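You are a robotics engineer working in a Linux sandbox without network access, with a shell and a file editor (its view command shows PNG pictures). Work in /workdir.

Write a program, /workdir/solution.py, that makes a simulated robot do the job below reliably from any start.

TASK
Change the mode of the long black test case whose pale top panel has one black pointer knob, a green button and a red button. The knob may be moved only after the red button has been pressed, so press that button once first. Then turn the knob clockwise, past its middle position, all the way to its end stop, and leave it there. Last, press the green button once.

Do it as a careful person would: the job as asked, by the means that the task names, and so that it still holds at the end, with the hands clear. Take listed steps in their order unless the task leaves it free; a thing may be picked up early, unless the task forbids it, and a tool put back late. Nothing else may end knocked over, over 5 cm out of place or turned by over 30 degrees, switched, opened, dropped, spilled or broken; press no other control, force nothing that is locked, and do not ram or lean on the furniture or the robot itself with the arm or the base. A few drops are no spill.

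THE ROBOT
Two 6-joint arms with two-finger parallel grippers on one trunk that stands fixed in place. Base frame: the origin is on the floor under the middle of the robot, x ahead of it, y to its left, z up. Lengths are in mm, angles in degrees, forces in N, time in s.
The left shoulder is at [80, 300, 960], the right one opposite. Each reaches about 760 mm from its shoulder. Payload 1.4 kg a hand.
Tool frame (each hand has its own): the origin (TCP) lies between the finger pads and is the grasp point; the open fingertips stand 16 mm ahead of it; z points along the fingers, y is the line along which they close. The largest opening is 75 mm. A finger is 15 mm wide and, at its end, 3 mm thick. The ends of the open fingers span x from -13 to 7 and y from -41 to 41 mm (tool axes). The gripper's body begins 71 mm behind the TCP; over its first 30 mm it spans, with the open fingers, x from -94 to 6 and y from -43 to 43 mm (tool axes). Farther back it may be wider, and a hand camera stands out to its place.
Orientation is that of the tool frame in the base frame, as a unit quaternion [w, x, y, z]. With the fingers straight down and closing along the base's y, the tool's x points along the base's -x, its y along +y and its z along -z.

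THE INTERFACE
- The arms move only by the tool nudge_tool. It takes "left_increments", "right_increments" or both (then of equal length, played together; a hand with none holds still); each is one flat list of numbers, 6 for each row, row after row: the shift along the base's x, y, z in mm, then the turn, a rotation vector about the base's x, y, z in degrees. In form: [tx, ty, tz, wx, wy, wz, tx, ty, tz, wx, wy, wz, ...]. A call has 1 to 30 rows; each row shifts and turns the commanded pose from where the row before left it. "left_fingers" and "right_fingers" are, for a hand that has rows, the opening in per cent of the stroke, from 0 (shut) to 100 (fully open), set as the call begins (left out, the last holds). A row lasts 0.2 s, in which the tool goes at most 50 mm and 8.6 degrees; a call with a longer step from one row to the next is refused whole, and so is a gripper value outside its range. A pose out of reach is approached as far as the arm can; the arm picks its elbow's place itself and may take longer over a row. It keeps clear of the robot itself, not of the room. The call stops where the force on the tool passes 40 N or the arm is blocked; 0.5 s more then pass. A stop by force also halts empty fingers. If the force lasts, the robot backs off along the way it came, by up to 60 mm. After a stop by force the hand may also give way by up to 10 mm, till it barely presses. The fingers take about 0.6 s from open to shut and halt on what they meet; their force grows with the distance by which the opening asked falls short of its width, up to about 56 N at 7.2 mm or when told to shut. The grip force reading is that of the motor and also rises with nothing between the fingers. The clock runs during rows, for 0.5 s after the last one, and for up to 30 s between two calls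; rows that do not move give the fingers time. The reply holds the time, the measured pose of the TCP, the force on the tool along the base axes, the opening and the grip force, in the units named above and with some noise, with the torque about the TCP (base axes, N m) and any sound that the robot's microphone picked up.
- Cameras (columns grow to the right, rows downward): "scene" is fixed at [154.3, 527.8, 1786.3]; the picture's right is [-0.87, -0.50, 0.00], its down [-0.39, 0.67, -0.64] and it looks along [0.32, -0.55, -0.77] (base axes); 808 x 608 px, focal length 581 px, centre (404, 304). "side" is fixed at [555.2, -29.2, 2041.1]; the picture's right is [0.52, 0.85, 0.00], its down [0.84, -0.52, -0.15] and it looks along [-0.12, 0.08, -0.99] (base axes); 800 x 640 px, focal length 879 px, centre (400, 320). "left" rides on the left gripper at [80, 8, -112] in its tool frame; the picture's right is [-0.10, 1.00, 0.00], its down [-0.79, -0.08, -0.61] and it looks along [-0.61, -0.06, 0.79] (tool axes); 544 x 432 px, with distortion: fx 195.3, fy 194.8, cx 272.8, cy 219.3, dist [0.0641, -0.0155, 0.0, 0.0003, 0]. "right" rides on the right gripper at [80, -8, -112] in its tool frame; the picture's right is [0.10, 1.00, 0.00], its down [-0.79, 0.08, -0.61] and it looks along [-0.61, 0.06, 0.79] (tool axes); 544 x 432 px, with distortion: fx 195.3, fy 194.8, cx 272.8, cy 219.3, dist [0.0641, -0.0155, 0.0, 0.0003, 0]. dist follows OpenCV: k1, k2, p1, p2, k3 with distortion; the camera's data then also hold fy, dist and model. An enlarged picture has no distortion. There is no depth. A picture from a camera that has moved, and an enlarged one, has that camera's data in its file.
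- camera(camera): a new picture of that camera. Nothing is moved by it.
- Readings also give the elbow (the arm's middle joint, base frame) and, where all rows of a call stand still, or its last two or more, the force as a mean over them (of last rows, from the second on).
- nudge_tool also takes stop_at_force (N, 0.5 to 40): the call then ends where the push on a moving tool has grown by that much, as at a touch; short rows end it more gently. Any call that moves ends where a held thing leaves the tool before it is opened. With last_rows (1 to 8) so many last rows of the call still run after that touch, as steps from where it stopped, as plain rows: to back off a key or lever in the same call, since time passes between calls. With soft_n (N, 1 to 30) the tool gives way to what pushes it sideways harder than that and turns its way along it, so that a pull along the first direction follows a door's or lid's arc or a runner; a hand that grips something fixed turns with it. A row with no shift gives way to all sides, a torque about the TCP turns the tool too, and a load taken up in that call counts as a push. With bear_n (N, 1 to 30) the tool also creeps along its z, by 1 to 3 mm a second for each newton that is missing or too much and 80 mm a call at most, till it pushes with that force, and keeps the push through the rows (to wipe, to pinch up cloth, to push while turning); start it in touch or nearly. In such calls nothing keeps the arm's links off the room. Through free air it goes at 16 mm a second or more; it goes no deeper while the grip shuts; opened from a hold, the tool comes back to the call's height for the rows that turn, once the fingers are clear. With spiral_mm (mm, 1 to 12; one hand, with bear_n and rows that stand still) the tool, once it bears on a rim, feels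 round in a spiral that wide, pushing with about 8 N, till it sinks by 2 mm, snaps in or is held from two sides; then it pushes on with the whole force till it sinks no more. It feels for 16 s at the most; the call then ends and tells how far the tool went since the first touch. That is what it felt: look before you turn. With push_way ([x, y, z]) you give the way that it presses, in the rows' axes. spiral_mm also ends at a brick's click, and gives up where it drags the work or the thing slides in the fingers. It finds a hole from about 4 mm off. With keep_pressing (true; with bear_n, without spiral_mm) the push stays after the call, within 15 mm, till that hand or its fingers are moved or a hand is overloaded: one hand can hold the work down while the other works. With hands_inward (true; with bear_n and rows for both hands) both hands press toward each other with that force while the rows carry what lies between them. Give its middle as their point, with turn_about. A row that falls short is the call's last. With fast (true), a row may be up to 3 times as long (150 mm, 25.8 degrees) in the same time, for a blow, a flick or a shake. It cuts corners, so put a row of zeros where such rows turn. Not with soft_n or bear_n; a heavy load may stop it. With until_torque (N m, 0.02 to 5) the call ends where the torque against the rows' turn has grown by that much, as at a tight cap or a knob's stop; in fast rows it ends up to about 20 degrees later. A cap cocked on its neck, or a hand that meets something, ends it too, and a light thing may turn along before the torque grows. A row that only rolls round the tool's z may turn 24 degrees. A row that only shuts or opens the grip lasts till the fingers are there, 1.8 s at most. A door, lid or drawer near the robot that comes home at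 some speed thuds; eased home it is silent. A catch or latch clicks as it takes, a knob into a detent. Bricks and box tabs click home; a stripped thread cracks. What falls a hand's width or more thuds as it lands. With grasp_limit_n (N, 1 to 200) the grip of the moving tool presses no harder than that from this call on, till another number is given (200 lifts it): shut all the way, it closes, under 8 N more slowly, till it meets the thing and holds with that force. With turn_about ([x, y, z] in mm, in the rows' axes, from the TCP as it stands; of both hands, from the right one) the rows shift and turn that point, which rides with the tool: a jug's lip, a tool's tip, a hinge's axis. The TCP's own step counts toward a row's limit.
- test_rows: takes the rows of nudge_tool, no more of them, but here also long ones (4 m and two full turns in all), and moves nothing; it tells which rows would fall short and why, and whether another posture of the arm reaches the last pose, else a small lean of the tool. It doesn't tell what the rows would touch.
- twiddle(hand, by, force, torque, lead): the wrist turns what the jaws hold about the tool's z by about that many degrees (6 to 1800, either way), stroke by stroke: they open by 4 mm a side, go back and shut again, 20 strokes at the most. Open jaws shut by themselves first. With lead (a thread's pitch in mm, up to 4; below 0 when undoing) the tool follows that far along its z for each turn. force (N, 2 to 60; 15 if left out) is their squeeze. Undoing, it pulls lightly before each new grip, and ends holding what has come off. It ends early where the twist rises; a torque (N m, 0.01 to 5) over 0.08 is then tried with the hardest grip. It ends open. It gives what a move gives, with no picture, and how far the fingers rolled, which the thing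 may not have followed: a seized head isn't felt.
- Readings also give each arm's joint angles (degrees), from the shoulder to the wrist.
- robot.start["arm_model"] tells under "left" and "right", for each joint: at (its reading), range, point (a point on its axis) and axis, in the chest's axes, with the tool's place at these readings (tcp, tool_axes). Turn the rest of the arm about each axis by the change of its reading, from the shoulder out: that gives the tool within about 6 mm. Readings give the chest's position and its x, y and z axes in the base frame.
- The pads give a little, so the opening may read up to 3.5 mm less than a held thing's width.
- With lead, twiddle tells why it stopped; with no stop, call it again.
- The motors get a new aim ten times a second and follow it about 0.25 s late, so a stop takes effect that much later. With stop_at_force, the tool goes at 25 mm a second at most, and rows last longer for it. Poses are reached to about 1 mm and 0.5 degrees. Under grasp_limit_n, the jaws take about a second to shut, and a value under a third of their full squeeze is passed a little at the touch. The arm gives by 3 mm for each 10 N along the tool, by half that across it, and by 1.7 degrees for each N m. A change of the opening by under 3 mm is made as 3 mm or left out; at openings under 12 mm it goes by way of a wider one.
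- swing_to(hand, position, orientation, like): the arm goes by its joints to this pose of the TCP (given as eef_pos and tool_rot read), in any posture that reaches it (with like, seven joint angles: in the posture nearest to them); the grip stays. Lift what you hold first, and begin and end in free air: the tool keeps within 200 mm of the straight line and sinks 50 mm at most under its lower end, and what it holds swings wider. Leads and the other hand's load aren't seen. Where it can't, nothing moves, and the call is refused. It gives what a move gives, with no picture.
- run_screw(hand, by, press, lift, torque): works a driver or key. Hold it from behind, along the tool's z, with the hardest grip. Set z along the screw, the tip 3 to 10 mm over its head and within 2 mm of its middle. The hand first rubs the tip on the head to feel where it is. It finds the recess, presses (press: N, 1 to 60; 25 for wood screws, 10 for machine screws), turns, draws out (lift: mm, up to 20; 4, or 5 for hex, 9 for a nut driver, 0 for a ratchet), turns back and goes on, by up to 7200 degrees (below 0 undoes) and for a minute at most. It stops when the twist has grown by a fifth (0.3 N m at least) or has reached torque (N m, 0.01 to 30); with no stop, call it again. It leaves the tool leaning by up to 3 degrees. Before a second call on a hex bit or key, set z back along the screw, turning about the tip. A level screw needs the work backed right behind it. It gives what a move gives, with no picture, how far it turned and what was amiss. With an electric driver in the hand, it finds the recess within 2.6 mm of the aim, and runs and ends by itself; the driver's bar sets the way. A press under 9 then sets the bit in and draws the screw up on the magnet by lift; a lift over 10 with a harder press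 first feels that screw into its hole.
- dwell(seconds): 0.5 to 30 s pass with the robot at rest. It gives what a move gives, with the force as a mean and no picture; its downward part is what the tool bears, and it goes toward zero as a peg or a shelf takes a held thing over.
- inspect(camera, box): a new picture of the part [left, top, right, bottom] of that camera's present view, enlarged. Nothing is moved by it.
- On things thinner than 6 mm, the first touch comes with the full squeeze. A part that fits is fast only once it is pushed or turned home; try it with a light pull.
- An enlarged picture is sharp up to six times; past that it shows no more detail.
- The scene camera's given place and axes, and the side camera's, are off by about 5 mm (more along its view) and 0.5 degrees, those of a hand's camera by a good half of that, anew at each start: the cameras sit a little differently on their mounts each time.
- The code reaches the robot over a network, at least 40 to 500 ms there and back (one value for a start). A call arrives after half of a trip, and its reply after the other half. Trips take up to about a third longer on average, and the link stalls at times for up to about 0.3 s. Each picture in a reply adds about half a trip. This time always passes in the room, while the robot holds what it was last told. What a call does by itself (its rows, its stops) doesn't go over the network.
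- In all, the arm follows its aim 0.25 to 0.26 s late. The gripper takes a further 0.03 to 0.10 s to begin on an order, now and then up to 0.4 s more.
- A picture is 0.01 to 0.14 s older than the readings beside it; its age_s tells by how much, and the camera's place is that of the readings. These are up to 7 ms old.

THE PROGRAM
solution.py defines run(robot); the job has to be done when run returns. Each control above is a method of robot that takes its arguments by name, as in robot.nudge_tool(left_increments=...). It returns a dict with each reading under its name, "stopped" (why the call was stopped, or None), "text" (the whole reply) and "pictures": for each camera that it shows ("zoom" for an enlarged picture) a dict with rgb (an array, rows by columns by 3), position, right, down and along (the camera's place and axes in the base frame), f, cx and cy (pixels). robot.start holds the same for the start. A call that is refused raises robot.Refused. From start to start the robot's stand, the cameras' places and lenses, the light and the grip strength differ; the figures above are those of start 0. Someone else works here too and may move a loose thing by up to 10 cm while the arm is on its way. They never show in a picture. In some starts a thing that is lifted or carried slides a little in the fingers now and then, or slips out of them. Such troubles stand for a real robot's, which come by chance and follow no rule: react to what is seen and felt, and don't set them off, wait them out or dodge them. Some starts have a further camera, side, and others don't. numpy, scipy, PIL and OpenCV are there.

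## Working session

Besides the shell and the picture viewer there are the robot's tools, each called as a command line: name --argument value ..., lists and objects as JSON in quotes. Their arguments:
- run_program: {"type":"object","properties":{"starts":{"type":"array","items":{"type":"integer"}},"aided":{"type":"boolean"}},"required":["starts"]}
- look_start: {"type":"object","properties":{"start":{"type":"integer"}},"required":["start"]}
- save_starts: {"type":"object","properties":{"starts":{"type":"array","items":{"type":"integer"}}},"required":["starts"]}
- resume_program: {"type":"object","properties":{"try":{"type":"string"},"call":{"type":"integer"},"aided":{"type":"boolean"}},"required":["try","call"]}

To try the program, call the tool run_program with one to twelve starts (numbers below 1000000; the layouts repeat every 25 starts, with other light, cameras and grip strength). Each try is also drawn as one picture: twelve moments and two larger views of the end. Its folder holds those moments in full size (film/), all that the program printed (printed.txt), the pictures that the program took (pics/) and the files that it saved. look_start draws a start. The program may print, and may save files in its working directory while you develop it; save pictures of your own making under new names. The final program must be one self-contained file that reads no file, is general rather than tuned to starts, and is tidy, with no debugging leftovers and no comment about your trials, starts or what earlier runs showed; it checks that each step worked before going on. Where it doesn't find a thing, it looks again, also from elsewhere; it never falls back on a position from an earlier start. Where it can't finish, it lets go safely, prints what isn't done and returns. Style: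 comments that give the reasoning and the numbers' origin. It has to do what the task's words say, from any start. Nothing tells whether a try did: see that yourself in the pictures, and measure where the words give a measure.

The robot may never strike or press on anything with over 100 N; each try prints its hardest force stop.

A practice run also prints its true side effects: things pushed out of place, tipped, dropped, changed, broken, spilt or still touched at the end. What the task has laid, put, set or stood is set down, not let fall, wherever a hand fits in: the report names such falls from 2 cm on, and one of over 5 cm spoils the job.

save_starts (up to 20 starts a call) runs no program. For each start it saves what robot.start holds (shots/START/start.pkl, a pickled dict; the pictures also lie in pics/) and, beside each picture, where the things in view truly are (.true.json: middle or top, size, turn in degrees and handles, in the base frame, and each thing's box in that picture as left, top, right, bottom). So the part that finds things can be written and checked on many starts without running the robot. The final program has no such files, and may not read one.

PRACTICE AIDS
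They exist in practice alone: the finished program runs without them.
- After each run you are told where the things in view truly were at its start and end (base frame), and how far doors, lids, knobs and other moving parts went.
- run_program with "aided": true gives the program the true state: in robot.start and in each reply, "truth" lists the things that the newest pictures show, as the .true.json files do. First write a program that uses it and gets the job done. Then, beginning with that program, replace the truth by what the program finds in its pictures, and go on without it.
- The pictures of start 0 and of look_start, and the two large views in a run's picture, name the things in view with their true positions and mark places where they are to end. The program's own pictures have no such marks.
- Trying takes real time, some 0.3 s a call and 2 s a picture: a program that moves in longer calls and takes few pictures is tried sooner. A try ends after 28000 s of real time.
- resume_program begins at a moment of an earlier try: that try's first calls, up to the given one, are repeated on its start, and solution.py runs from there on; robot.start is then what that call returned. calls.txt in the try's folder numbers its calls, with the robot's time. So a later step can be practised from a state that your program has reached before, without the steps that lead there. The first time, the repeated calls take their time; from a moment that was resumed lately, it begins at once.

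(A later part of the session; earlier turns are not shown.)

run_program --starts '[1001,2004,3007,4010,5013,6016,7019,8022,9005,10008,11011,12014]' --aided false

```text
start 1001: the program ran to its end; ended at 132 s after 103 calls; force stops 0; side effects: none; picture: runs/025_start1001/film.png
truly, at the start (base frame, mm): loop injection set stop button middle [530.0, -30.0, 1097.0], slid to -0.0 (shut 0.0, open 3.0); loop injection set mode dial middle [540.0, 170.0, 1101.0], turned to 0.0 degrees (shut 0.0, open 100.0); loop injection set start button middle [530.0, 30.0, 1097.0], slid to -0.0 (shut 0.0, open 3.0); data card stand middle [350.0, -300.0, 944.0], turned -90.0 degrees; mica test capacitor middle [380.0, -600.0, 901.0], turned -90.0 degrees; flight case lid middle [600.0, -550.0, 1110.0], turned -180.0 degrees
truly, at the end (base frame, mm): loop injection set stop button middle [530.0, -30.0, 1097.0], slid to -0.0 (shut 0.0, open 3.0); loop injection set mode dial middle [540.0, 170.0, 1101.0], turned to 100.0 degrees (shut 0.0, open 100.0); loop injection set start button middle [530.0, 30.0, 1097.0], slid to -0.0 (shut 0.0, open 3.0); data card stand middle [350.0, -300.0, 944.0], turned -90.0 degrees; flight case lid middle [600.0, -550.0, 1110.0], turned -180.0 degrees; loop injection set power switch middle [715.0, -310.0, 1104.0], turned to -0.0 degrees (shut 0.0, open 50.0)
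truly, parts that move: loop injection set stop button slides from 0 (shut) to 3 (open) mm: -0 at the start, -0 to 3 on the way, -0 at the end; loop injection set mode dial turns from 0 (shut) to 100 (open) degrees: 0 at the start, 0 to 100 on the way, 100 at the end; loop injection set start button slides from 0 (shut) to 3 (open) mm: -0 at the start, -0 to 3 on the way, -0 at the end; loop injection set power switch turns from 0 (shut) to 50 (open) degrees: -0 at the start, -0 to -0 on the way, -0 at the end
Done: press the red button. Clicks heard: 1.
Done: turn the knob to its end stop. Clicks heard: 2.
Done: press the green button. Clicks heard: 1.

start 2004: the program ran to its end; ended at 179 s after 115 calls; force stops 0; side effects: none; picture: runs/025_start2004/film.png
truly, at the start (base frame, mm): loop injection set stop button middle [530.0, -30.0, 1097.0], slid to -0.0 (shut 0.0, open 3.0); loop injection set mode dial middle [540.0, 170.0, 1101.0], turned to 0.0 degrees (shut 0.0, open 100.0); loop injection set start button middle [530.0, 30.0, 1097.0], slid to -0.0 (shut 0.0, open 3.0); data card stand middle [350.0, -300.0, 944.0], turned -90.0 degrees; mica test capacitor middle [380.0, -600.0, 901.0], turned -90.0 degrees; flight case lid middle [600.0, -550.0, 1110.0], turned -180.0 degrees
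truly, at the end (base frame, mm): loop injection set stop button middle [530.0, -30.0, 1097.0], slid to -0.0 (shut 0.0, open 3.0); loop injection set mode dial middle [540.0, 170.0, 1101.0], turned to 100.0 degrees (shut 0.0, open 100.0); loop injection set start button middle [530.0, 30.0, 1097.0], slid to -0.0 (shut 0.0, open 3.0); data card stand middle [350.0, -300.0, 944.0], turned -90.0 degrees; flight case lid middle [600.0, -550.0, 1110.0], turned -180.0 degrees
truly, parts that move: loop injection set stop button slides from 0 (shut) to 3 (open) mm: -0 at the start, -0 to 3 on the way, -0 at the end; loop injection set mode dial turns from 0 (shut) to 100 (open) degrees: 0 at the start, 0 to 100 on the way, 100 at the end; loop injection set start button slides from 0 (shut) to 3 (open) mm: -0 at the start, -0 to 3 on the way, -0 at the end; loop injection set power switch turns from 0 (shut) to 50 (open) degrees: -0 at the start, -0 to -0 on the way, -0 at the end
Done: press the red button. Clicks heard: 1.
Done: turn the knob to its end stop. Clicks heard: 2.
Done: press the green button. Clicks heard: 1.

start 3007: the program ran to its end; ended at 122 s after 113 calls; force stops 0; side effects: none; picture: runs/025_start3007/film.png
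truly, at the start (base frame, mm): loop injection set stop button middle [530.0, -30.0, 1097.0], slid to -0.0 (shut 0.0, open 3.0); loop injection set mode dial middle [540.0, 170.0, 1101.0], turned to 0.0 degrees (shut 0.0, open 100.0); loop injection set start button middle [530.0, 30.0, 1097.0], slid to -0.0 (shut 0.0, open 3.0); data card stand middle [350.0, -300.0, 944.0], turned -90.0 degrees; mica test capacitor middle [380.0, -600.0, 901.0], turned -90.0 degrees; mica test capacitor middle [450.0, -600.0, 901.0], turned -90.0 degrees; flight case lid middle [600.0, -550.0, 1110.0], turned -180.0 degrees
truly, at the end (base frame, mm): loop injection set stop button middle [530.0, -30.0, 1097.0], slid to -0.0 (shut 0.0, open 3.0); loop injection set mode dial middle [540.0, 170.0, 1101.0], turned to 100.0 degrees (shut 0.0, open 100.0); loop injection set start button middle [530.0, 30.0, 1097.0], slid to -0.0 (shut 0.0, open 3.0); data card stand middle [350.0, -300.0, 944.0], turned -90.0 degrees; flight case lid middle [600.0, -550.0, 1110.0], turned -180.0 degrees
truly, parts that move: loop injection set stop button slides from 0 (shut) to 3 (open) mm: -0 at the start, -0 to 3 on the way, -0 at the end; loop injection set mode dial turns from 0 (shut) to 100 (open) degrees: 0 at the start, 0 to 100 on the way, 100 at the end; loop injection set start button slides from 0 (shut) to 3 (open) mm: -0 at the start, -0 to 3 on the way, -0 at the end; loop injection set power switch turns from 0 (shut) to 50 (open) degrees: -0 at the start, -0 to -0 on the way, -0 at the end
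Done: press the red button. Clicks heard: 1.
Done: turn the knob to its end stop. Clicks heard: 2.
Done: press the green button. Clicks heard: 1.

start 4010: the program ran to its end; ended at 132 s after 105 calls; force stops 0; side effects: none; picture: runs/025_start4010/film.png
truly, at the start (base frame, mm): loop injection set stop button middle [530.0, -30.0, 1097.0], slid to -0.0 (shut 0.0, open 3.0); loop injection set mode dial middle [540.0, 170.0, 1101.0], turned to 0.0 degrees (shut 0.0, open 100.0); loop injection set start button middle [530.0, 30.0, 1097.0], slid to -0.0 (shut 0.0, open 3.0); data card stand middle [350.0, -300.0, 944.0], turned -90.0 degrees; mica test capacitor middle [380.0, -600.0, 901.0], turned -90.0 degrees; mica test capacitor middle [450.0, -600.0, 901.0], turned -90.0 degrees; flight case lid middle [600.0, -550.0, 1110.0], turned -180.0 degrees
truly, at the end (base frame, mm): loop injection set stop button middle [530.0, -30.0, 1097.0], slid to -0.0 (shut 0.0, open 3.0); loop injection set mode dial middle [540.0, 170.0, 1101.0], turned to 100.0 degrees (shut 0.0, open 100.0); loop injection set start button middle [530.0, 30.0, 1097.0], slid to -0.0 (shut 0.0, open 3.0); data card stand middle [350.0, -300.0, 944.0], turned -90.0 degrees; flight case lid middle [600.0, -550.0, 1110.0], turned -180.0 degrees; loop injection set power switch middle [715.0, -310.0, 1104.0], turned to -0.0 degrees (shut 0.0, open 50.0)
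truly, parts that move: loop injection set stop button slides from 0 (shut) to 3 (open) mm: -0 at the start, -0 to 3 on the way, -0 at the end; loop injection set mode dial turns from 0 (shut) to 100 (open) degrees: 0 at the start, 0 to 100 on the way, 100 at the end; loop injection set start button slides from 0 (shut) to 3 (open) mm: -0 at the start, -0 to 3 on the way, -0 at the end; loop injection set power switch turns from 0 (shut) to 50 (open) degrees: -0 at the start, -0 to -0 on the way, -0 at the end
Done: press the red button. Clicks heard: 1.
Done: turn the knob to its end stop. Clicks heard: 2.
Done: press the green button. Clicks heard: 1.

start 5013: the program ran to its end; ended at 118 s after 111 calls; force stops 0; side effects: none; picture: runs/025_start5013/film.png
truly, at the start (base frame, mm): loop injection set stop button middle [530.0, -80.0, 1097.0], slid to -0.0 (shut 0.0, open 3.0); loop injection set mode dial middle [540.0, 120.0, 1101.0], turned to 0.0 degrees (shut 0.0, open 100.0); loop injection set start button middle [530.0, -20.0, 1097.0], slid to -0.0 (shut 0.0, open 3.0); data card stand middle [350.0, -350.0, 944.0], turned -90.0 degrees; mica test capacitor middle [380.0, -650.0, 901.0], turned -90.0 degrees; mica test capacitor middle [450.0, -650.0, 901.0], turned -90.0 degrees; flight case lid middle [600.0, -600.0, 1110.0], turned -180.0 degrees
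truly, at the end (base frame, mm): loop injection set stop button middle [530.0, -80.0, 1097.0], slid to -0.0 (shut 0.0, open 3.0); loop injection set mode dial middle [540.0, 120.0, 1101.0], turned to 100.0 degrees (shut 0.0, open 100.0); loop injection set start button middle [530.0, -20.0, 1097.0], slid to -0.0 (shut 0.0, open 3.0); data card stand middle [350.0, -350.0, 944.0], turned -90.0 degrees
truly, parts that move: loop injection set stop button slides from 0 (shut) to 3 (open) mm: -0 at the start, -0 to 3 on the way, -0 at the end; loop injection set mode dial turns from 0 (shut) to 100 (open) degrees: 0 at the start, 0 to 100 on the way, 100 at the end; loop injection set start button slides from 0 (shut) to 3 (open) mm: -0 at the start, -0 to 3 on the way, -0 at the end; loop injection set power switch turns from 0 (shut) to 50 (open) degrees: -0 at the start, -0 to -0 on the way, -0 at the end
Done: press the red button. Clicks heard: 1.
Done: turn the knob to its end stop. Clicks heard: 2.
Done: press the green button. Clicks heard: 1.

start 6016: the program ran to its end; ended at 143 s after 115 calls; force stops 0; side effects: none; picture: runs/025_start6016/film.png
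truly, at the start (base frame, mm): loop injection set stop button middle [530.0, -30.0, 1097.0], slid to -0.0 (shut 0.0, open 3.0); loop injection set mode dial middle [540.0, 170.0, 1101.0], turned to 0.0 degrees (shut 0.0, open 100.0); loop injection set start button middle [530.0, 30.0, 1097.0], slid to -0.0 (shut 0.0, open 3.0); data card stand middle [350.0, -300.0, 944.0], turned -90.0 degrees; mica test capacitor middle [380.0, -600.0, 901.0], turned -90.0 degrees; flight case lid middle [600.0, -550.0, 1110.0], turned -180.0 degrees
truly, at the end (base frame, mm): loop injection set stop button middle [530.0, -30.0, 1097.0], slid to -0.0 (shut 0.0, open 3.0); loop injection set mode dial middle [540.0, 170.0, 1101.0], turned to 100.0 degrees (shut 0.0, open 100.0); loop injection set start button middle [530.0, 30.0, 1097.0], slid to -0.0 (shut 0.0, open 3.0); flight case lid middle [600.0, -550.0, 1110.0], turned -180.0 degrees; loop injection set power switch middle [715.0, -310.0, 1104.0], turned to -0.0 degrees (shut 0.0, open 50.0)
truly, parts that move: loop injection set stop button slides from 0 (shut) to 3 (open) mm: -0 at the start, -0 to 3 on the way, -0 at the end; loop injection set mode dial turns from 0 (shut) to 100 (open) degrees: 0 at the start, 0 to 100 on the way, 100 at the end; loop injection set start button slides from 0 (shut) to 3 (open) mm: -0 at the start, -0 to 3 on the way, -0 at the end; loop injection set power switch turns from 0 (shut) to 50 (open) degrees: -0 at the start, -0 to -0 on the way, -0 at the end
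Done: press the red button. Clicks heard: 1.
Done: turn the knob to its end stop. Clicks heard: 2.
Done: press the green button. Clicks heard: 1.

start 7019: the program ran to its end; ended at 123 s after 113 calls; force stops 0; side effects: none; picture: runs/025_start7019/film.png
truly, at the start (base frame, mm): loop injection set stop button middle [530.0, -80.0, 1097.0], slid to -0.0 (shut 0.0, open 3.0); loop injection set mode dial middle [540.0, 120.0, 1101.0], turned to 0.0 degrees (shut 0.0, open 100.0); loop injection set start button middle [530.0, -20.0, 1097.0], slid to -0.0 (shut 0.0, open 3.0); data card stand middle [350.0, -350.0, 944.0], turned -90.0 degrees; mica test capacitor middle [380.0, -650.0, 901.0], turned -90.0 degrees; mica test capacitor middle [450.0, -650.0, 901.0], turned -90.0 degrees; flight case lid middle [600.0, -600.0, 1110.0], turned -180.0 degrees
truly, at the end (base frame, mm): loop injection set stop button middle [530.0, -80.0, 1097.0], slid to -0.0 (shut 0.0, open 3.0); loop injection set mode dial middle [540.0, 120.0, 1101.0], turned to 100.0 degrees (shut 0.0, open 100.0); loop injection set start button middle [530.0, -20.0, 1097.0], slid to -0.0 (shut 0.0, open 3.0); data card stand middle [350.0, -350.0, 944.0], turned -90.0 degrees
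truly, parts that move: loop injection set stop button slides from 0 (shut) to 3 (open) mm: -0 at the start, -0 to 3 on the way, -0 at the end; loop injection set mode dial turns from 0 (shut) to 100 (open) degrees: 0 at the start, 0 to 100 on the way, 100 at the end; loop injection set start button slides from 0 (shut) to 3 (open) mm: -0 at the start, -0 to 3 on the way, -0 at the end; loop injection set power switch turns from 0 (shut) to 50 (open) degrees: -0 at the start, -0 to -0 on the way, -0 at the end
Done: press the red button. Clicks heard: 1.
Done: turn the knob to its end stop. Clicks heard: 2.
Done: press the green button. Clicks heard: 1.

start 8022: the program ran to its end; ended at 179 s after 123 calls; force stops 0; side effects: none; picture: runs/025_start8022/film.png
truly, at the start (base frame, mm): loop injection set stop button middle [530.0, -80.0, 1097.0], slid to -0.0 (shut 0.0, open 3.0); loop injection set mode dial middle [540.0, 120.0, 1101.0], turned to 0.0 degrees (shut 0.0, open 100.0); loop injection set start button middle [530.0, -20.0, 1097.0], slid to -0.0 (shut 0.0, open 3.0); data card stand middle [350.0, -350.0, 944.0], turned -90.0 degrees; mica test capacitor middle [380.0, -650.0, 901.0], turned -90.0 degrees; mica test capacitor middle [450.0, -650.0, 901.0], turned -90.0 degrees; flight case lid middle [600.0, -600.0, 1110.0], turned -180.0 degrees
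truly, at the end (base frame, mm): loop injection set stop button middle [530.0, -80.0, 1097.0], slid to -0.0 (shut 0.0, open 3.0); loop injection set mode dial middle [540.0, 120.0, 1101.0], turned to 100.0 degrees (shut 0.0, open 100.0); loop injection set start button middle [530.0, -20.0, 1097.0], slid to -0.0 (shut 0.0, open 3.0); data card stand middle [350.0, -350.0, 944.0], turned -90.0 degrees
truly, parts that move: loop injection set stop button slides from 0 (shut) to 3 (open) mm: -0 at the start, -0 to 3 on the way, -0 at the end; loop injection set mode dial turns from 0 (shut) to 100 (open) degrees: 0 at the start, 0 to 100 on the way, 100 at the end; loop injection set start button slides from 0 (shut) to 3 (open) mm: -0 at the start, -0 to 3 on the way, -0 at the end; loop injection set power switch turns from 0 (shut) to 50 (open) degrees: -0 at the start, -0 to -0 on the way, -0 at the end
Done: press the red button. Clicks heard: 1.
Done: turn the knob to its end stop. Clicks heard: 2.
Done: press the green button. Clicks heard: 1.

start 9005: the program ran to its end; ended at 117 s after 103 calls; force stops 0; side effects: none; picture: runs/025_start9005/film.png
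truly, at the start (base frame, mm): loop injection set stop button middle [530.0, -80.0, 1097.0], slid to -0.0 (shut 0.0, open 3.0); loop injection set mode dial middle [540.0, 120.0, 1101.0], turned to 0.0 degrees (shut 0.0, open 100.0); loop injection set start button middle [530.0, -20.0, 1097.0], slid to -0.0 (shut 0.0, open 3.0); data card stand middle [350.0, -350.0, 944.0], turned -90.0 degrees; mica test capacitor middle [380.0, -650.0, 901.0], turned -90.0 degrees; mica test capacitor middle [450.0, -650.0, 901.0], turned -90.0 degrees; flight case lid middle [600.0, -600.0, 1110.0], turned -180.0 degrees
truly, at the end (base frame, mm): loop injection set stop button middle [530.0, -80.0, 1097.0], slid to -0.0 (shut 0.0, open 3.0); loop injection set mode dial middle [540.0, 120.0, 1101.0], turned to 100.0 degrees (shut 0.0, open 100.0); loop injection set start button middle [530.0, -20.0, 1097.0], slid to -0.0 (shut 0.0, open 3.0); data card stand middle [350.0, -350.0, 944.0], turned -90.0 degrees; loop injection set middle [620.0, -80.0, 1007.0], turned -90.0 degrees; loop injection set power switch middle [715.0, -360.0, 1104.0], turned to -0.0 degrees (shut 0.0, open 50.0)
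truly, parts that move: loop injection set stop button slides from 0 (shut) to 3 (open) mm: -0 at the start, -0 to 3 on the way, -0 at the end; loop injection set mode dial turns from 0 (shut) to 100 (open) degrees: 0 at the start, 0 to 100 on the way, 100 at the end; loop injection set start button slides from 0 (shut) to 3 (open) mm: -0 at the start, -0 to 3 on the way, -0 at the end; loop injection set power switch turns from 0 (shut) to 50 (open) degrees: -0 at the start, -0 to -0 on the way, -0 at the end
Done: press the red button. Clicks heard: 1.
Done: turn the knob to its end stop. Clicks heard: 2.
Done: press the green button. Clicks heard: 1.

start 10008: the program ran to its end; ended at 125 s after 121 calls; force stops 0; side effects: none; picture: runs/025_start10008/film.png
truly, at the start (base frame, mm): loop injection set stop button middle [530.0, -80.0, 1097.0], slid to -0.0 (shut 0.0, open 3.0); loop injection set mode dial middle [540.0, 120.0, 1101.0], turned to 0.0 degrees (shut 0.0, open 100.0); loop injection set start button middle [530.0, -20.0, 1097.0], slid to -0.0 (shut 0.0, open 3.0); data card stand middle [350.0, -350.0, 944.0], turned -90.0 degrees; mica test capacitor middle [380.0, -650.0, 901.0], turned -90.0 degrees; mica test capacitor middle [450.0, -650.0, 901.0], turned -90.0 degrees; flight case lid middle [600.0, -600.0, 1110.0], turned -180.0 degrees
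truly, at the end (base frame, mm): loop injection set stop button middle [530.0, -80.0, 1097.0], slid to -0.0 (shut 0.0, open 3.0); loop injection set mode dial middle [540.0, 120.0, 1101.0], turned to 100.0 degrees (shut 0.0, open 100.0); loop injection set start button middle [530.0, -20.0, 1097.0], slid to -0.0 (shut 0.0, open 3.0); data card stand middle [350.0, -350.0, 944.0], turned -90.0 degrees
truly, parts that move: loop injection set stop button slides from 0 (shut) to 3 (open) mm: -0 at the start, -0 to 3 on the way, -0 at the end; loop injection set mode dial turns from 0 (shut) to 100 (open) degrees: 0 at the start, 0 to 100 on the way, 100 at the end; loop injection set start button slides from 0 (shut) to 3 (open) mm: -0 at the start, -0 to 3 on the way, -0 at the end; loop injection set power switch turns from 0 (shut) to 50 (open) degrees: -0 at the start, -0 to -0 on the way, -0 at the end
Done: press the red button. Clicks heard: 1.
Done: turn the knob to its end stop. Clicks heard: 2.
Done: press the green button. Clicks heard: 1.

start 11011: the program ran to its end; ended at 140 s after 119 calls; force stops 0; side effects: none; picture: runs/025_start11011/film.png
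truly, at the start (base frame, mm): loop injection set stop button middle [530.0, -80.0, 1097.0], slid to -0.0 (shut 0.0, open 3.0); loop injection set mode dial middle [540.0, 120.0, 1101.0], turned to 0.0 degrees (shut 0.0, open 100.0); loop injection set start button middle [530.0, -20.0, 1097.0], slid to -0.0 (shut 0.0, open 3.0); data card stand middle [350.0, -350.0, 944.0], turned -90.0 degrees; mica test capacitor middle [380.0, -650.0, 901.0], turned -90.0 degrees; mica test capacitor middle [450.0, -650.0, 901.0], turned -90.0 degrees; flight case lid middle [600.0, -600.0, 1110.0], turned -180.0 degrees
truly, at the end (base frame, mm): loop injection set stop button middle [530.0, -80.0, 1097.0], slid to -0.0 (shut 0.0, open 3.0); loop injection set mode dial middle [540.0, 120.0, 1101.0], turned to 100.0 degrees (shut 0.0, open 100.0); loop injection set start button middle [530.0, -20.0, 1097.0], slid to -0.0 (shut 0.0, open 3.0); data card stand middle [350.0, -350.0, 944.0], turned -90.0 degrees
truly, parts that move: loop injection set stop button slides from 0 (shut) to 3 (open) mm: -0 at the start, -0 to 3 on the way, -0 at the end; loop injection set mode dial turns from 0 (shut) to 100 (open) degrees: 0 at the start, 0 to 100 on the way, 100 at the end; loop injection set start button slides from 0 (shut) to 3 (open) mm: -0 at the start, -0 to 3 on the way, -0 at the end; loop injection set power switch turns from 0 (shut) to 50 (open) degrees: -0 at the start, -0 to -0 on the way, -0 at the end
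Done: press the red button. Clicks heard: 1.
Done: turn the knob to its end stop. Clicks heard: 2.
Done: press the green button. Clicks heard: 1.

start 12014: the program ran to its end; ended at 114 s after 101 calls; force stops 0; side effects: none; picture: runs/025_start12014/film.png
truly, at the start (base frame, mm): loop injection set stop button middle [530.0, -30.0, 1097.0], slid to -0.0 (shut 0.0, open 3.0); loop injection set mode dial middle [540.0, 170.0, 1101.0], turned to 0.0 degrees (shut 0.0, open 100.0); loop injection set start button middle [530.0, 30.0, 1097.0], slid to -0.0 (shut 0.0, open 3.0); data card stand middle [350.0, -300.0, 944.0], turned -90.0 degrees; mica test capacitor middle [380.0, -600.0, 901.0], turned -90.0 degrees; mica test capacitor middle [450.0, -600.0, 901.0], turned -90.0 degrees; flight case lid middle [600.0, -550.0, 1110.0], turned -180.0 degrees
truly, at the end (base frame, mm): loop injection set stop button middle [530.0, -30.0, 1097.0], slid to -0.0 (shut 0.0, open 3.0); loop injection set mode dial middle [540.0, 170.0, 1101.0], turned to 100.0 degrees (shut 0.0, open 100.0); loop injection set start button middle [530.0, 30.0, 1097.0], slid to -0.0 (shut 0.0, open 3.0); data card stand middle [350.0, -300.0, 944.0], turned -90.0 degrees; flight case lid middle [600.0, -550.0, 1110.0], turned -180.0 degrees; loop injection set power switch middle [715.0, -310.0, 1104.0], turned to -0.0 degrees (shut 0.0, open 50.0)
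truly, parts that move: loop injection set stop button slides from 0 (shut) to 3 (open) mm: -0 at the start, -0 to 3 on the way, -0 at the end; loop injection set mode dial turns from 0 (shut) to 100 (open) degrees: 0 at the start, 0 to 100 on the way, 100 at the end; loop injection set start button slides from 0 (shut) to 3 (open) mm: -0 at the start, -0 to 3 on the way, -0 at the end; loop injection set power switch turns from 0 (shut) to 50 (open) degrees: -0 at the start, -0 to -0 on the way, -0 at the end
Done: press the red button. Clicks heard: 1.
Done: turn the knob to its end stop. Clicks heard: 2.
Done: press the green button. Clicks heard: 1.
```

run_program --starts '[20000,21003,22006,23009,24025,25028,26031,27034,28017,29020,30023,31015]' --aided false

```text
start 20000: the program ran to its end; ended at 118 s after 105 calls; force stops 0; side effects: none; picture: runs/026_start20000/film.png
truly, at the start (base frame, mm): loop injection set stop button middle [580.0, -80.0, 1097.0], slid to -0.0 (shut 0.0, open 3.0); loop injection set mode dial middle [590.0, 120.0, 1101.0], turned to 0.0 degrees (shut 0.0, open 100.0); loop injection set start button middle [580.0, -20.0, 1097.0], slid to -0.0 (shut 0.0, open 3.0); data card stand middle [400.0, -350.0, 944.0], turned -90.0 degrees; mica test capacitor middle [430.0, -650.0, 901.0], turned -90.0 degrees; mica test capacitor middle [500.0, -650.0, 901.0], turned -90.0 degrees; far console wide bay left door middle [369.0, 279.0, 470.0], turned to 0.0 degrees (shut 0.0, open 105.0)
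truly, at the end (base frame, mm): loop injection set stop button middle [580.0, -80.0, 1097.0], slid to -0.0 (shut 0.0, open 3.0); loop injection set mode dial middle [590.0, 120.0, 1101.0], turned to 100.0 degrees (shut 0.0, open 100.0); loop injection set start button middle [580.0, -20.0, 1097.0], slid to -0.0 (shut 0.0, open 3.0); data card stand middle [400.0, -350.0, 944.0], turned -90.0 degrees
truly, parts that move: loop injection set stop button slides from 0 (shut) to 3 (open) mm: -0 at the start, -0 to 3 on the way, -0 at the end; loop injection set mode dial turns from 0 (shut) to 100 (open) degrees: 0 at the start, 0 to 100 on the way, 100 at the end; loop injection set start button slides from 0 (shut) to 3 (open) mm: -0 at the start, -0 to 3 on the way, -0 at the end; far console wide bay left door turns from 0 (shut) to 105 (open) degrees: 0 at the start, 0 to 0 on the way, 0 at the end; loop injection set power switch turns from 0 (shut) to 50 (open) degrees: -0 at the start, -0 to -0 on the way, -0 at the end
Done: press the red button. Clicks heard: 1.
Done: turn the knob to its end stop. Clicks heard: 2.
Done: press the green button. Clicks heard: 1.

start 21003: the program ran to its end; ended at 158 s after 104 calls; force stops 0; side effects: none; picture: runs/026_start21003/film.png
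truly, at the start (base frame, mm): loop injection set stop button middle [580.0, -80.0, 1097.0], slid to -0.0 (shut 0.0, open 3.0); loop injection set mode dial middle [590.0, 120.0, 1101.0], turned to 0.0 degrees (shut 0.0, open 100.0); loop injection set start button middle [580.0, -20.0, 1097.0], slid to -0.0 (shut 0.0, open 3.0); data card stand middle [400.0, -350.0, 944.0], turned -90.0 degrees; mica test capacitor middle [430.0, -650.0, 901.0], turned -90.0 degrees; mica test capacitor middle [500.0, -650.0, 901.0], turned -90.0 degrees; far console wide bay left door middle [369.0, 279.0, 470.0], turned to 0.0 degrees (shut 0.0, open 105.0)
truly, at the end (base frame, mm): loop injection set stop button middle [580.0, -80.0, 1097.0], slid to -0.0 (shut 0.0, open 3.0); loop injection set mode dial middle [590.0, 120.0, 1101.0], turned to 100.0 degrees (shut 0.0, open 100.0); loop injection set start button middle [580.0, -20.0, 1097.0], slid to -0.0 (shut 0.0, open 3.0); data card stand middle [400.0, -350.0, 944.0], turned -90.0 degrees
truly, parts that move: loop injection set stop button slides from 0 (shut) to 3 (open) mm: -0 at the start, -0 to 3 on the way, -0 at the end; loop injection set mode dial turns from 0 (shut) to 100 (open) degrees: 0 at the start, 0 to 100 on the way, 100 at the end; loop injection set start button slides from 0 (shut) to 3 (open) mm: -0 at the start, -0 to 3 on the way, -0 at the end; far console wide bay left door turns from 0 (shut) to 105 (open) degrees: 0 at the start, 0 to 0 on the way, 0 at the end; loop injection set power switch turns from 0 (shut) to 50 (open) degrees: -0 at the start, -0 to -0 on the way, -0 at the end
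Done: press the red button. Clicks heard: 1.
Done: turn the knob to its end stop. Clicks heard: 2.
Done: press the green button. Clicks heard: 1.

start 22006: the program ran to its end; ended at 149 s after 111 calls; force stops 0; side effects: none; picture: runs/026_start22006/film.png
truly, at the start (base frame, mm): loop injection set stop button middle [580.0, -80.0, 1097.0], slid to -0.0 (shut 0.0, open 3.0); loop injection set mode dial middle [590.0, 120.0, 1101.0], turned to 0.0 degrees (shut 0.0, open 100.0); loop injection set start button middle [580.0, -20.0, 1097.0], slid to -0.0 (shut 0.0, open 3.0); data card stand middle [400.0, -350.0, 944.0], turned -90.0 degrees; mica test capacitor middle [430.0, -650.0, 901.0], turned -90.0 degrees; mica test capacitor middle [500.0, -650.0, 901.0], turned -90.0 degrees; far console wide bay left door middle [369.0, 279.0, 470.0], turned to 0.0 degrees (shut 0.0, open 105.0)
truly, at the end (base frame, mm): loop injection set stop button middle [580.0, -80.0, 1097.0], slid to -0.0 (shut 0.0, open 3.0); loop injection set mode dial middle [590.0, 120.0, 1101.0], turned to 100.0 degrees (shut 0.0, open 100.0); loop injection set start button middle [580.0, -20.0, 1097.0], slid to -0.0 (shut 0.0, open 3.0); data card stand middle [400.0, -350.0, 944.0], turned -90.0 degrees
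truly, parts that move: loop injection set stop button slides from 0 (shut) to 3 (open) mm: -0 at the start, -0 to 3 on the way, -0 at the end; loop injection set mode dial turns from 0 (shut) to 100 (open) degrees: 0 at the start, 0 to 100 on the way, 100 at the end; loop injection set start button slides from 0 (shut) to 3 (open) mm: -0 at the start, -0 to 3 on the way, -0 at the end; far console wide bay left door turns from 0 (shut) to 105 (open) degrees: 0 at the start, 0 to 0 on the way, 0 at the end; loop injection set power switch turns from 0 (shut) to 50 (open) degrees: -0 at the start, -0 to -0 on the way, -0 at the end
Done: press the red button. Clicks heard: 1.
Done: turn the knob to its end stop. Clicks heard: 2.
Done: press the green button. Clicks heard: 1.

start 23009: the program ran to its end; ended at 136 s after 127 calls; force stops 0; side effects: none; picture: runs/026_start23009/film.png
truly, at the start (base frame, mm): loop injection set stop button middle [580.0, -80.0, 1097.0], slid to -0.0 (shut 0.0, open 3.0); loop injection set mode dial middle [590.0, 120.0, 1101.0], turned to 0.0 degrees (shut 0.0, open 100.0); loop injection set start button middle [580.0, -20.0, 1097.0], slid to -0.0 (shut 0.0, open 3.0); data card stand middle [400.0, -350.0, 944.0], turned -90.0 degrees; mica test capacitor middle [430.0, -650.0, 901.0], turned -90.0 degrees; mica test capacitor middle [500.0, -650.0, 901.0], turned -90.0 degrees; far console wide bay left door middle [369.0, 279.0, 470.0], turned to 0.0 degrees (shut 0.0, open 105.0)
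truly, at the end (base frame, mm): loop injection set stop button middle [580.0, -80.0, 1097.0], slid to -0.0 (shut 0.0, open 3.0); loop injection set mode dial middle [590.0, 120.0, 1101.0], turned to 100.0 degrees (shut 0.0, open 100.0); loop injection set start button middle [580.0, -20.0, 1097.0], slid to -0.0 (shut 0.0, open 3.0); data card stand middle [400.0, -350.0, 944.0], turned -90.0 degrees
truly, parts that move: loop injection set stop button slides from 0 (shut) to 3 (open) mm: -0 at the start, -0 to 3 on the way, -0 at the end; loop injection set mode dial turns from 0 (shut) to 100 (open) degrees: 0 at the start, 0 to 100 on the way, 100 at the end; loop injection set start button slides from 0 (shut) to 3 (open) mm: -0 at the start, -0 to 3 on the way, -0 at the end; far console wide bay left door turns from 0 (shut) to 105 (open) degrees: 0 at the start, 0 to 0 on the way, 0 at the end; loop injection set power switch turns from 0 (shut) to 50 (open) degrees: -0 at the start, -0 to -0 on the way, -0 at the end
Done: press the red button. Clicks heard: 1.
Done: turn the knob to its end stop. Clicks heard: 2.
Done: press the green button. Clicks heard: 1.

start 24025: the program ran to its end; ended at 119 s after 109 calls; force stops 0; side effects: none; picture: runs/026_start24025/film.png
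truly, at the start (base frame, mm): loop injection set stop button middle [580.0, -80.0, 1097.0], slid to -0.0 (shut 0.0, open 3.0); loop injection set mode dial middle [590.0, 120.0, 1101.0], turned to 0.0 degrees (shut 0.0, open 100.0); loop injection set start button middle [580.0, -20.0, 1097.0], slid to -0.0 (shut 0.0, open 3.0); data card stand middle [400.0, -350.0, 944.0], turned -90.0 degrees; mica test capacitor middle [430.0, -650.0, 901.0], turned -90.0 degrees; mica test capacitor middle [500.0, -650.0, 901.0], turned -90.0 degrees; far console wide bay left door middle [369.0, 279.0, 470.0], turned to 0.0 degrees (shut 0.0, open 105.0)
truly, at the end (base frame, mm): loop injection set stop button middle [580.0, -80.0, 1097.0], slid to -0.0 (shut 0.0, open 3.0); loop injection set mode dial middle [590.0, 120.0, 1101.0], turned to 100.0 degrees (shut 0.0, open 100.0); loop injection set start button middle [580.0, -20.0, 1097.0], slid to -0.0 (shut 0.0, open 3.0); data card stand middle [400.0, -350.0, 944.0], turned -90.0 degrees
truly, parts that move: loop injection set stop button slides from 0 (shut) to 3 (open) mm: -0 at the start, -0 to 3 on the way, -0 at the end; loop injection set mode dial turns from 0 (shut) to 100 (open) degrees: 0 at the start, 0 to 100 on the way, 100 at the end; loop injection set start button slides from 0 (shut) to 3 (open) mm: -0 at the start, -0 to 3 on the way, -0 at the end; far console wide bay left door turns from 0 (shut) to 105 (open) degrees: 0 at the start, 0 to 0 on the way, 0 at the end; loop injection set power switch turns from 0 (shut) to 50 (open) degrees: -0 at the start, -0 to -0 on the way, -0 at the end
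Done: press the red button. Clicks heard: 1.
Done: turn the knob to its end stop. Clicks heard: 2.
Done: press the green button. Clicks heard: 1.

start 25028: the program ran to its end; ended at 117 s after 107 calls; force stops 0; side effects: none; picture: runs/026_start25028/film.png
truly, at the start (base frame, mm): loop injection set stop button middle [580.0, -80.0, 1097.0], slid to -0.0 (shut 0.0, open 3.0); loop injection set mode dial middle [590.0, 120.0, 1101.0], turned to 0.0 degrees (shut 0.0, open 100.0); loop injection set start button middle [580.0, -20.0, 1097.0], slid to -0.0 (shut 0.0, open 3.0); data card stand middle [400.0, -350.0, 944.0], turned -90.0 degrees; mica test capacitor middle [430.0, -650.0, 901.0], turned -90.0 degrees; mica test capacitor middle [500.0, -650.0, 901.0], turned -90.0 degrees; far console wide bay left door middle [369.0, 279.0, 470.0], turned to 0.0 degrees (shut 0.0, open 105.0)
truly, at the end (base frame, mm): loop injection set stop button middle [580.0, -80.0, 1097.0], slid to -0.0 (shut 0.0, open 3.0); loop injection set mode dial middle [590.0, 120.0, 1101.0], turned to 100.0 degrees (shut 0.0, open 100.0); loop injection set start button middle [580.0, -20.0, 1097.0], slid to -0.0 (shut 0.0, open 3.0); data card stand middle [400.0, -350.0, 944.0], turned -90.0 degrees
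truly, parts that move: loop injection set stop button slides from 0 (shut) to 3 (open) mm: -0 at the start, -0 to 3 on the way, -0 at the end; loop injection set mode dial turns from 0 (shut) to 100 (open) degrees: 0 at the start, 0 to 100 on the way, 100 at the end; loop injection set start button slides from 0 (shut) to 3 (open) mm: -0 at the start, -0 to 3 on the way, -0 at the end; far console wide bay left door turns from 0 (shut) to 105 (open) degrees: 0 at the start, 0 to 0 on the way, 0 at the end; loop injection set power switch turns from 0 (shut) to 50 (open) degrees: -0 at the start, -0 to -0 on the way, -0 at the end
Done: press the red button. Clicks heard: 1.
Done: turn the knob to its end stop. Clicks heard: 2.
Done: press the green button. Clicks heard: 1.

start 26031: the program ran to its end; ended at 146 s after 113 calls; force stops 0; side effects: none; picture: runs/026_start26031/film.png
truly, at the start (base frame, mm): loop injection set stop button middle [580.0, -80.0, 1097.0], slid to -0.0 (shut 0.0, open 3.0); loop injection set mode dial middle [590.0, 120.0, 1101.0], turned to 0.0 degrees (shut 0.0, open 100.0); loop injection set start button middle [580.0, -20.0, 1097.0], slid to -0.0 (shut 0.0, open 3.0); data card stand middle [400.0, -350.0, 944.0], turned -90.0 degrees; mica test capacitor middle [430.0, -650.0, 901.0], turned -90.0 degrees; mica test capacitor middle [500.0, -650.0, 901.0], turned -90.0 degrees; far console wide bay left door middle [369.0, 279.0, 470.0], turned to 0.0 degrees (shut 0.0, open 105.0)
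truly, at the end (base frame, mm): loop injection set stop button middle [580.0, -80.0, 1097.0], slid to -0.0 (shut 0.0, open 3.0); loop injection set mode dial middle [590.0, 120.0, 1101.0], turned to 100.0 degrees (shut 0.0, open 100.0); loop injection set start button middle [580.0, -20.0, 1097.0], slid to -0.0 (shut 0.0, open 3.0); data card stand middle [400.0, -350.0, 944.0], turned -90.0 degrees
truly, parts that move: loop injection set stop button slides from 0 (shut) to 3 (open) mm: -0 at the start, -0 to 3 on the way, -0 at the end; loop injection set mode dial turns from 0 (shut) to 100 (open) degrees: 0 at the start, 0 to 100 on the way, 100 at the end; loop injection set start button slides from 0 (shut) to 3 (open) mm: -0 at the start, -0 to 3 on the way, -0 at the end; far console wide bay left door turns from 0 (shut) to 105 (open) degrees: 0 at the start, 0 to 0 on the way, 0 at the end; loop injection set power switch turns from 0 (shut) to 50 (open) degrees: -0 at the start, -0 to -0 on the way, -0 at the end
Done: press the red button. Clicks heard: 1.
Done: turn the knob to its end stop. Clicks heard: 2.
Done: press the green button. Clicks heard: 1.

start 27034: the program ran to its end; ended at 116 s after 103 calls; force stops 0; side effects: none; picture: runs/026_start27034/film.png
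truly, at the start (base frame, mm): loop injection set stop button middle [580.0, -80.0, 1097.0], slid to -0.0 (shut 0.0, open 3.0); loop injection set mode dial middle [590.0, 120.0, 1101.0], turned to 0.0 degrees (shut 0.0, open 100.0); loop injection set start button middle [580.0, -20.0, 1097.0], slid to -0.0 (shut 0.0, open 3.0); data card stand middle [400.0, -350.0, 944.0], turned -90.0 degrees; mica test capacitor middle [430.0, -650.0, 901.0], turned -90.0 degrees; mica test capacitor middle [500.0, -650.0, 901.0], turned -90.0 degrees; far console wide bay left door middle [369.0, 279.0, 470.0], turned to 0.0 degrees (shut 0.0, open 105.0)
truly, at the end (base frame, mm): loop injection set stop button middle [580.0, -80.0, 1097.0], slid to -0.0 (shut 0.0, open 3.0); loop injection set mode dial middle [590.0, 120.0, 1101.0], turned to 100.0 degrees (shut 0.0, open 100.0); loop injection set start button middle [580.0, -20.0, 1097.0], slid to -0.0 (shut 0.0, open 3.0); data card stand middle [400.0, -350.0, 944.0], turned -90.0 degrees
truly, parts that move: loop injection set stop button slides from 0 (shut) to 3 (open) mm: -0 at the start, -0 to 3 on the way, -0 at the end; loop injection set mode dial turns from 0 (shut) to 100 (open) degrees: 0 at the start, 0 to 100 on the way, 100 at the end; loop injection set start button slides from 0 (shut) to 3 (open) mm: -0 at the start, -0 to 3 on the way, -0 at the end; far console wide bay left door turns from 0 (shut) to 105 (open) degrees: 0 at the start, 0 to 0 on the way, 0 at the end; loop injection set power switch turns from 0 (shut) to 50 (open) degrees: -0 at the start, -0 to -0 on the way, -0 at the end
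Done: press the red button. Clicks heard: 1.
Done: turn the knob to its end stop. Clicks heard: 2.
Done: press the green button. Clicks heard: 1.

start 28017: the program ran to its end; ended at 116 s after 107 calls; force stops 0; side effects: none; picture: runs/026_start28017/film.png
truly, at the start (base frame, mm): loop injection set stop button middle [530.0, -80.0, 1097.0], slid to -0.0 (shut 0.0, open 3.0); loop injection set mode dial middle [540.0, 120.0, 1101.0], turned to 0.0 degrees (shut 0.0, open 100.0); loop injection set start button middle [530.0, -20.0, 1097.0], slid to -0.0 (shut 0.0, open 3.0); data card stand middle [350.0, -350.0, 944.0], turned -90.0 degrees; mica test capacitor middle [380.0, -650.0, 901.0], turned -90.0 degrees; mica test capacitor middle [450.0, -650.0, 901.0], turned -90.0 degrees; flight case lid middle [600.0, -600.0, 1110.0], turned -180.0 degrees
truly, at the end (base frame, mm): loop injection set stop button middle [530.0, -80.0, 1097.0], slid to -0.0 (shut 0.0, open 3.0); loop injection set mode dial middle [540.0, 120.0, 1101.0], turned to 100.0 degrees (shut 0.0, open 100.0); loop injection set start button middle [530.0, -20.0, 1097.0], slid to -0.0 (shut 0.0, open 3.0); data card stand middle [350.0, -350.0, 944.0], turned -90.0 degrees
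truly, parts that move: loop injection set stop button slides from 0 (shut) to 3 (open) mm: -0 at the start, -0 to 3 on the way, -0 at the end; loop injection set mode dial turns from 0 (shut) to 100 (open) degrees: 0 at the start, 0 to 100 on the way, 100 at the end; loop injection set start button slides from 0 (shut) to 3 (open) mm: -0 at the start, -0 to 3 on the way, -0 at the end
Done: press the red button. Clicks heard: 1.
Done: turn the knob to its end stop. Clicks heard: 2.
Done: press the green button. Clicks heard: 1.

start 29020: the program ran to its end; ended at 125 s after 125 calls; force stops 0; side effects: none; picture: runs/026_start29020/film.png
truly, at the start (base frame, mm): loop injection set stop button middle [530.0, -80.0, 1097.0], slid to -0.0 (shut 0.0, open 3.0); loop injection set mode dial middle [540.0, 120.0, 1101.0], turned to 0.0 degrees (shut 0.0, open 100.0); loop injection set start button middle [530.0, -20.0, 1097.0], slid to -0.0 (shut 0.0, open 3.0); data card stand middle [350.0, -350.0, 944.0], turned -90.0 degrees; mica test capacitor middle [380.0, -650.0, 901.0], turned -90.0 degrees; mica test capacitor middle [450.0, -650.0, 901.0], turned -90.0 degrees; flight case lid middle [600.0, -600.0, 1110.0], turned -180.0 degrees
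truly, at the end (base frame, mm): loop injection set stop button middle [530.0, -80.0, 1097.0], slid to -0.0 (shut 0.0, open 3.0); loop injection set mode dial middle [540.0, 120.0, 1101.0], turned to 100.0 degrees (shut 0.0, open 100.0); loop injection set start button middle [530.0, -20.0, 1097.0], slid to -0.0 (shut 0.0, open 3.0); data card stand middle [350.0, -350.0, 944.0], turned -90.0 degrees
truly, parts that move: loop injection set stop button slides from 0 (shut) to 3 (open) mm: -0 at the start, -0 to 3 on the way, -0 at the end; loop injection set mode dial turns from 0 (shut) to 100 (open) degrees: 0 at the start, 0 to 100 on the way, 100 at the end; loop injection set start button slides from 0 (shut) to 3 (open) mm: -0 at the start, -0 to 3 on the way, -0 at the end; loop injection set power switch turns from 0 (shut) to 50 (open) degrees: -0 at the start, -0 to -0 on the way, -0 at the end
Done: press the red button. Clicks heard: 1.
Done: turn the knob to its end stop. Clicks heard: 2.
Done: press the green button. Clicks heard: 1.

start 30023: the program ran to its end; ended at 136 s after 109 calls; force stops 0; side effects: none; picture: runs/026_start30023/film.png
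truly, at the start (base frame, mm): loop injection set stop button middle [530.0, -80.0, 1097.0], slid to -0.0 (shut 0.0, open 3.0); loop injection set mode dial middle [540.0, 120.0, 1101.0], turned to 0.0 degrees (shut 0.0, open 100.0); loop injection set start button middle [530.0, -20.0, 1097.0], slid to -0.0 (shut 0.0, open 3.0); data card stand middle [350.0, -350.0, 944.0], turned -90.0 degrees; mica test capacitor middle [380.0, -650.0, 901.0], turned -90.0 degrees; mica test capacitor middle [450.0, -650.0, 901.0], turned -90.0 degrees; flight case lid middle [600.0, -600.0, 1110.0], turned -180.0 degrees
truly, at the end (base frame, mm): loop injection set stop button middle [530.0, -80.0, 1097.0], slid to -0.0 (shut 0.0, open 3.0); loop injection set mode dial middle [540.0, 120.0, 1101.0], turned to 100.0 degrees (shut 0.0, open 100.0); loop injection set start button middle [530.0, -20.0, 1097.0], slid to -0.0 (shut 0.0, open 3.0); data card stand middle [350.0, -350.0, 944.0], turned -90.0 degrees; loop injection set middle [620.0, -80.0, 1007.0], turned -90.0 degrees; loop injection set power switch middle [715.0, -360.0, 1104.0], turned to -0.0 degrees (shut 0.0, open 50.0)
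truly, parts that move: loop injection set stop button slides from 0 (shut) to 3 (open) mm: -0 at the start, -0 to 3 on the way, -0 at the end; loop injection set mode dial turns from 0 (shut) to 100 (open) degrees: 0 at the start, 0 to 100 on the way, 100 at the end; loop injection set start button slides from 0 (shut) to 3 (open) mm: -0 at the start, -0 to 3 on the way, -0 at the end; loop injection set power switch turns from 0 (shut) to 50 (open) degrees: -0 at the start, -0 to -0 on the way, -0 at the end
Done: press the red button. Clicks heard: 1.
Done: turn the knob to its end stop. Clicks heard: 2.
Done: press the green button. Clicks heard: 1.

start 31015: the program ran to its end; ended at 172 s after 121 calls; force stops 0; side effects: none; picture: runs/026_start31015/film.png
truly, at the start (base frame, mm): loop injection set stop button middle [530.0, -80.0, 1097.0], slid to -0.0 (shut 0.0, open 3.0); loop injection set mode dial middle [540.0, 120.0, 1101.0], turned to 0.0 degrees (shut 0.0, open 100.0); loop injection set start button middle [530.0, -20.0, 1097.0], slid to -0.0 (shut 0.0, open 3.0); data card stand middle [350.0, -350.0, 944.0], turned -90.0 degrees; mica test capacitor middle [380.0, -650.0, 901.0], turned -90.0 degrees; mica test capacitor middle [450.0, -650.0, 901.0], turned -90.0 degrees; flight case lid middle [600.0, -600.0, 1110.0], turned -180.0 degrees
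truly, at the end (base frame, mm): loop injection set stop button middle [530.0, -80.0, 1097.0], slid to -0.0 (shut 0.0, open 3.0); loop injection set mode dial middle [540.0, 120.0, 1101.0], turned to 100.0 degrees (shut 0.0, open 100.0); loop injection set start button middle [530.0, -20.0, 1097.0], slid to -0.0 (shut 0.0, open 3.0); data card stand middle [350.0, -350.0, 944.0], turned -90.0 degrees
truly, parts that move: loop injection set stop button slides from 0 (shut) to 3 (open) mm: -0 at the start, -0 to 3 on the way, -0 at the end; loop injection set mode dial turns from 0 (shut) to 100 (open) degrees: 0 at the start, 0 to 100 on the way, 100 at the end; loop injection set start button slides from 0 (shut) to 3 (open) mm: -0 at the start, -0 to 3 on the way, -0 at the end; loop injection set power switch turns from 0 (shut) to 50 (open) degrees: -0 at the start, -0 to -0 on the way, -0 at the end
Done: press the red button. Clicks heard: 1.
Done: turn the knob to its end stop. Clicks heard: 2.
Done: press the green button. Clicks heard: 1.
```

```bash
cd /workdir; python - <<'P'
import glob,re,os
n=0;slip=0
for d in sorted(glob.glob('runs/02[56]_start*')):
    s=''.join({'nudge_tool':'n','inspect':'i','camera':'C'}[l.split()[-1]] for l in open(d+'/calls.txt') if l.strip())
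    parts=s.split('C'); strokes=[p for p in parts[2:-1]]
    kinds=['slip' if re.search('innni+n*$',p) else 'on' for p in strokes]
    n+=1; slip+='slip' in kinds
    print(d[5:],len(strokes),kinds,[p[-10:] for p in strokes], 'side' if os.path.exists(d+'/pics/000_side.png') else 'NO SIDE')
print(n,slip)
P
cmp solution.py final.py && cmp solution.py runs/026_start20000/solution.py && echo same; grep -n -E "open\(|pickle|truth|import " solution.py
```

```text
025_start10008 2 ['on', 'on'] ['ninininnin', 'inininninn'] side
025_start1001 2 ['on', 'on'] ['ninininnin', 'inininninn'] side
025_start11011 2 ['slip', 'on'] ['nininnninn', 'inininninn'] side
025_start12014 2 ['on', 'on'] ['ninininnin', 'inininninn'] side
025_start2004 2 ['on', 'on'] ['ninininnin', 'inininninn'] side
025_start3007 2 ['on', 'on'] ['ninininnin', 'inininninn'] side
025_start4010 2 ['on', 'on'] ['ninininnin', 'inininninn'] side
025_start5013 2 ['on', 'on'] ['ninininnin', 'inininninn'] side
025_start6016 2 ['on', 'on'] ['ninininnin', 'inininninn'] side
025_start7019 2 ['on', 'on'] ['ninininnin', 'inininninn'] side
025_start8022 2 ['slip', 'on'] ['nininnninn', 'inininninn'] side
025_start9005 2 ['on', 'on'] ['ninininnin', 'inininninn'] side
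026_start20000 2 ['on', 'on'] ['ninininnin', 'inininninn'] side
026_start21003 2 ['on', 'on'] ['ninininnin', 'inininninn'] side
026_start22006 2 ['on', 'on'] ['ninininnin', 'inininninn'] side
026_start23009 2 ['slip', 'on'] ['nininnninn', 'inininninn'] side
026_start24025 2 ['on', 'on'] ['ninininnin', 'inininninn'] side
026_start25028 2 ['on', 'on'] ['ninininnin', 'inininninn'] side
026_start26031 2 ['on', 'on'] ['ninininnin', 'inininninn'] side
026_start27034 2 ['on', 'on'] ['ninininnin', 'inininninn'] side
026_start28017 2 ['on', 'on'] ['ninininnin', 'inininninn'] side
026_start29020 2 ['slip', 'on'] ['nininnninn', 'inininninn'] side
026_start30023 2 ['on', 'on'] ['ninininnin', 'inininninn'] side
026_start31015 2 ['on', 'on'] ['ninininnin', 'inininninn'] side
24 4
same
13:import contextlib
14:import itertools
16:import cv2
17:import numpy as np
18:from scipy import ndimage
19:from scipy.optimize import least_squares
20:from scipy.spatial import ConvexHull
21:from scipy.spatial.transform import Rotation
```

View /workdir/runs/026_start23009/film.png

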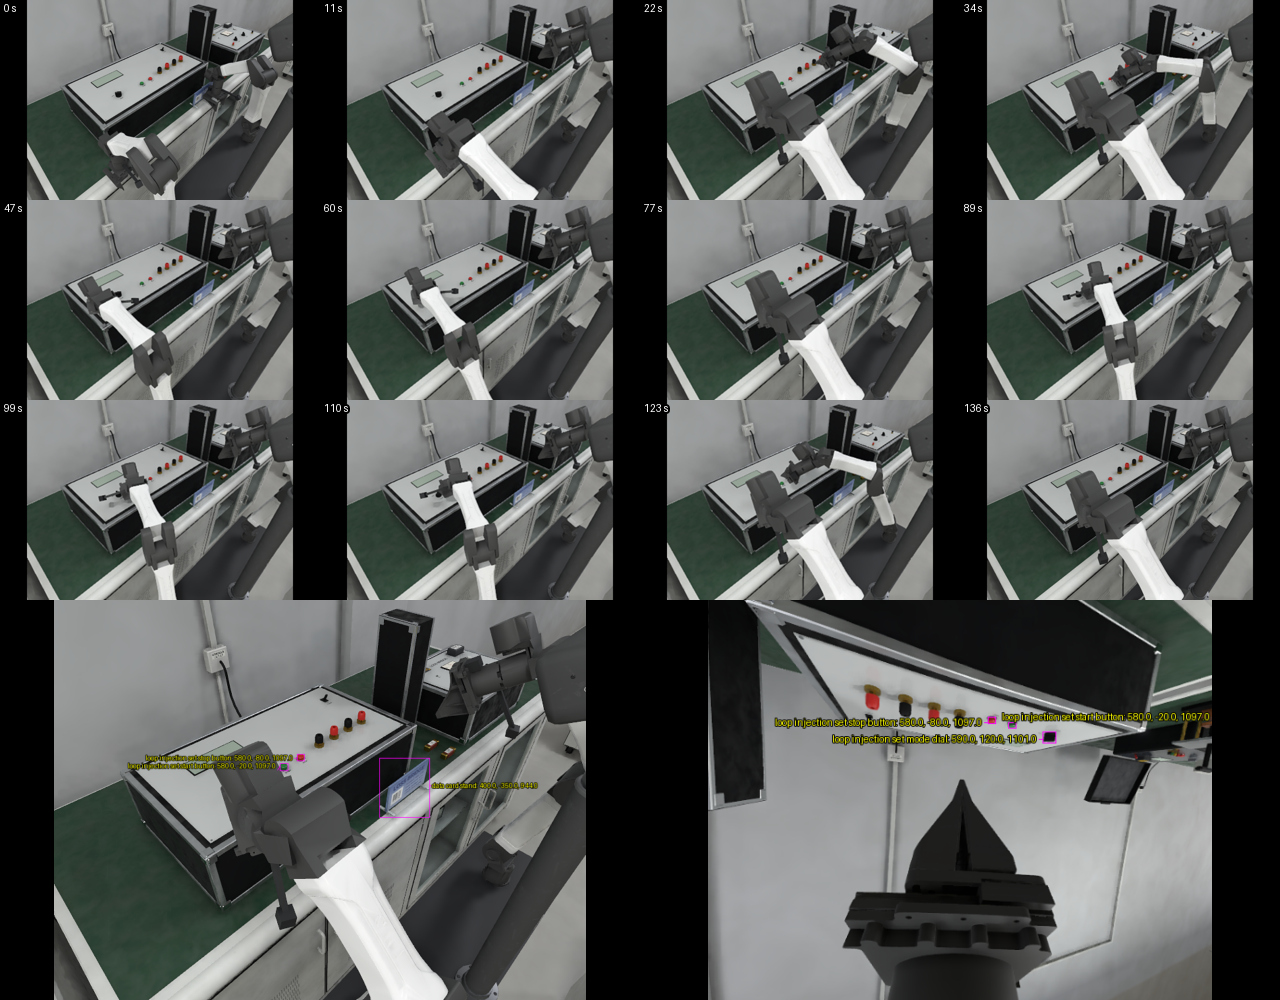

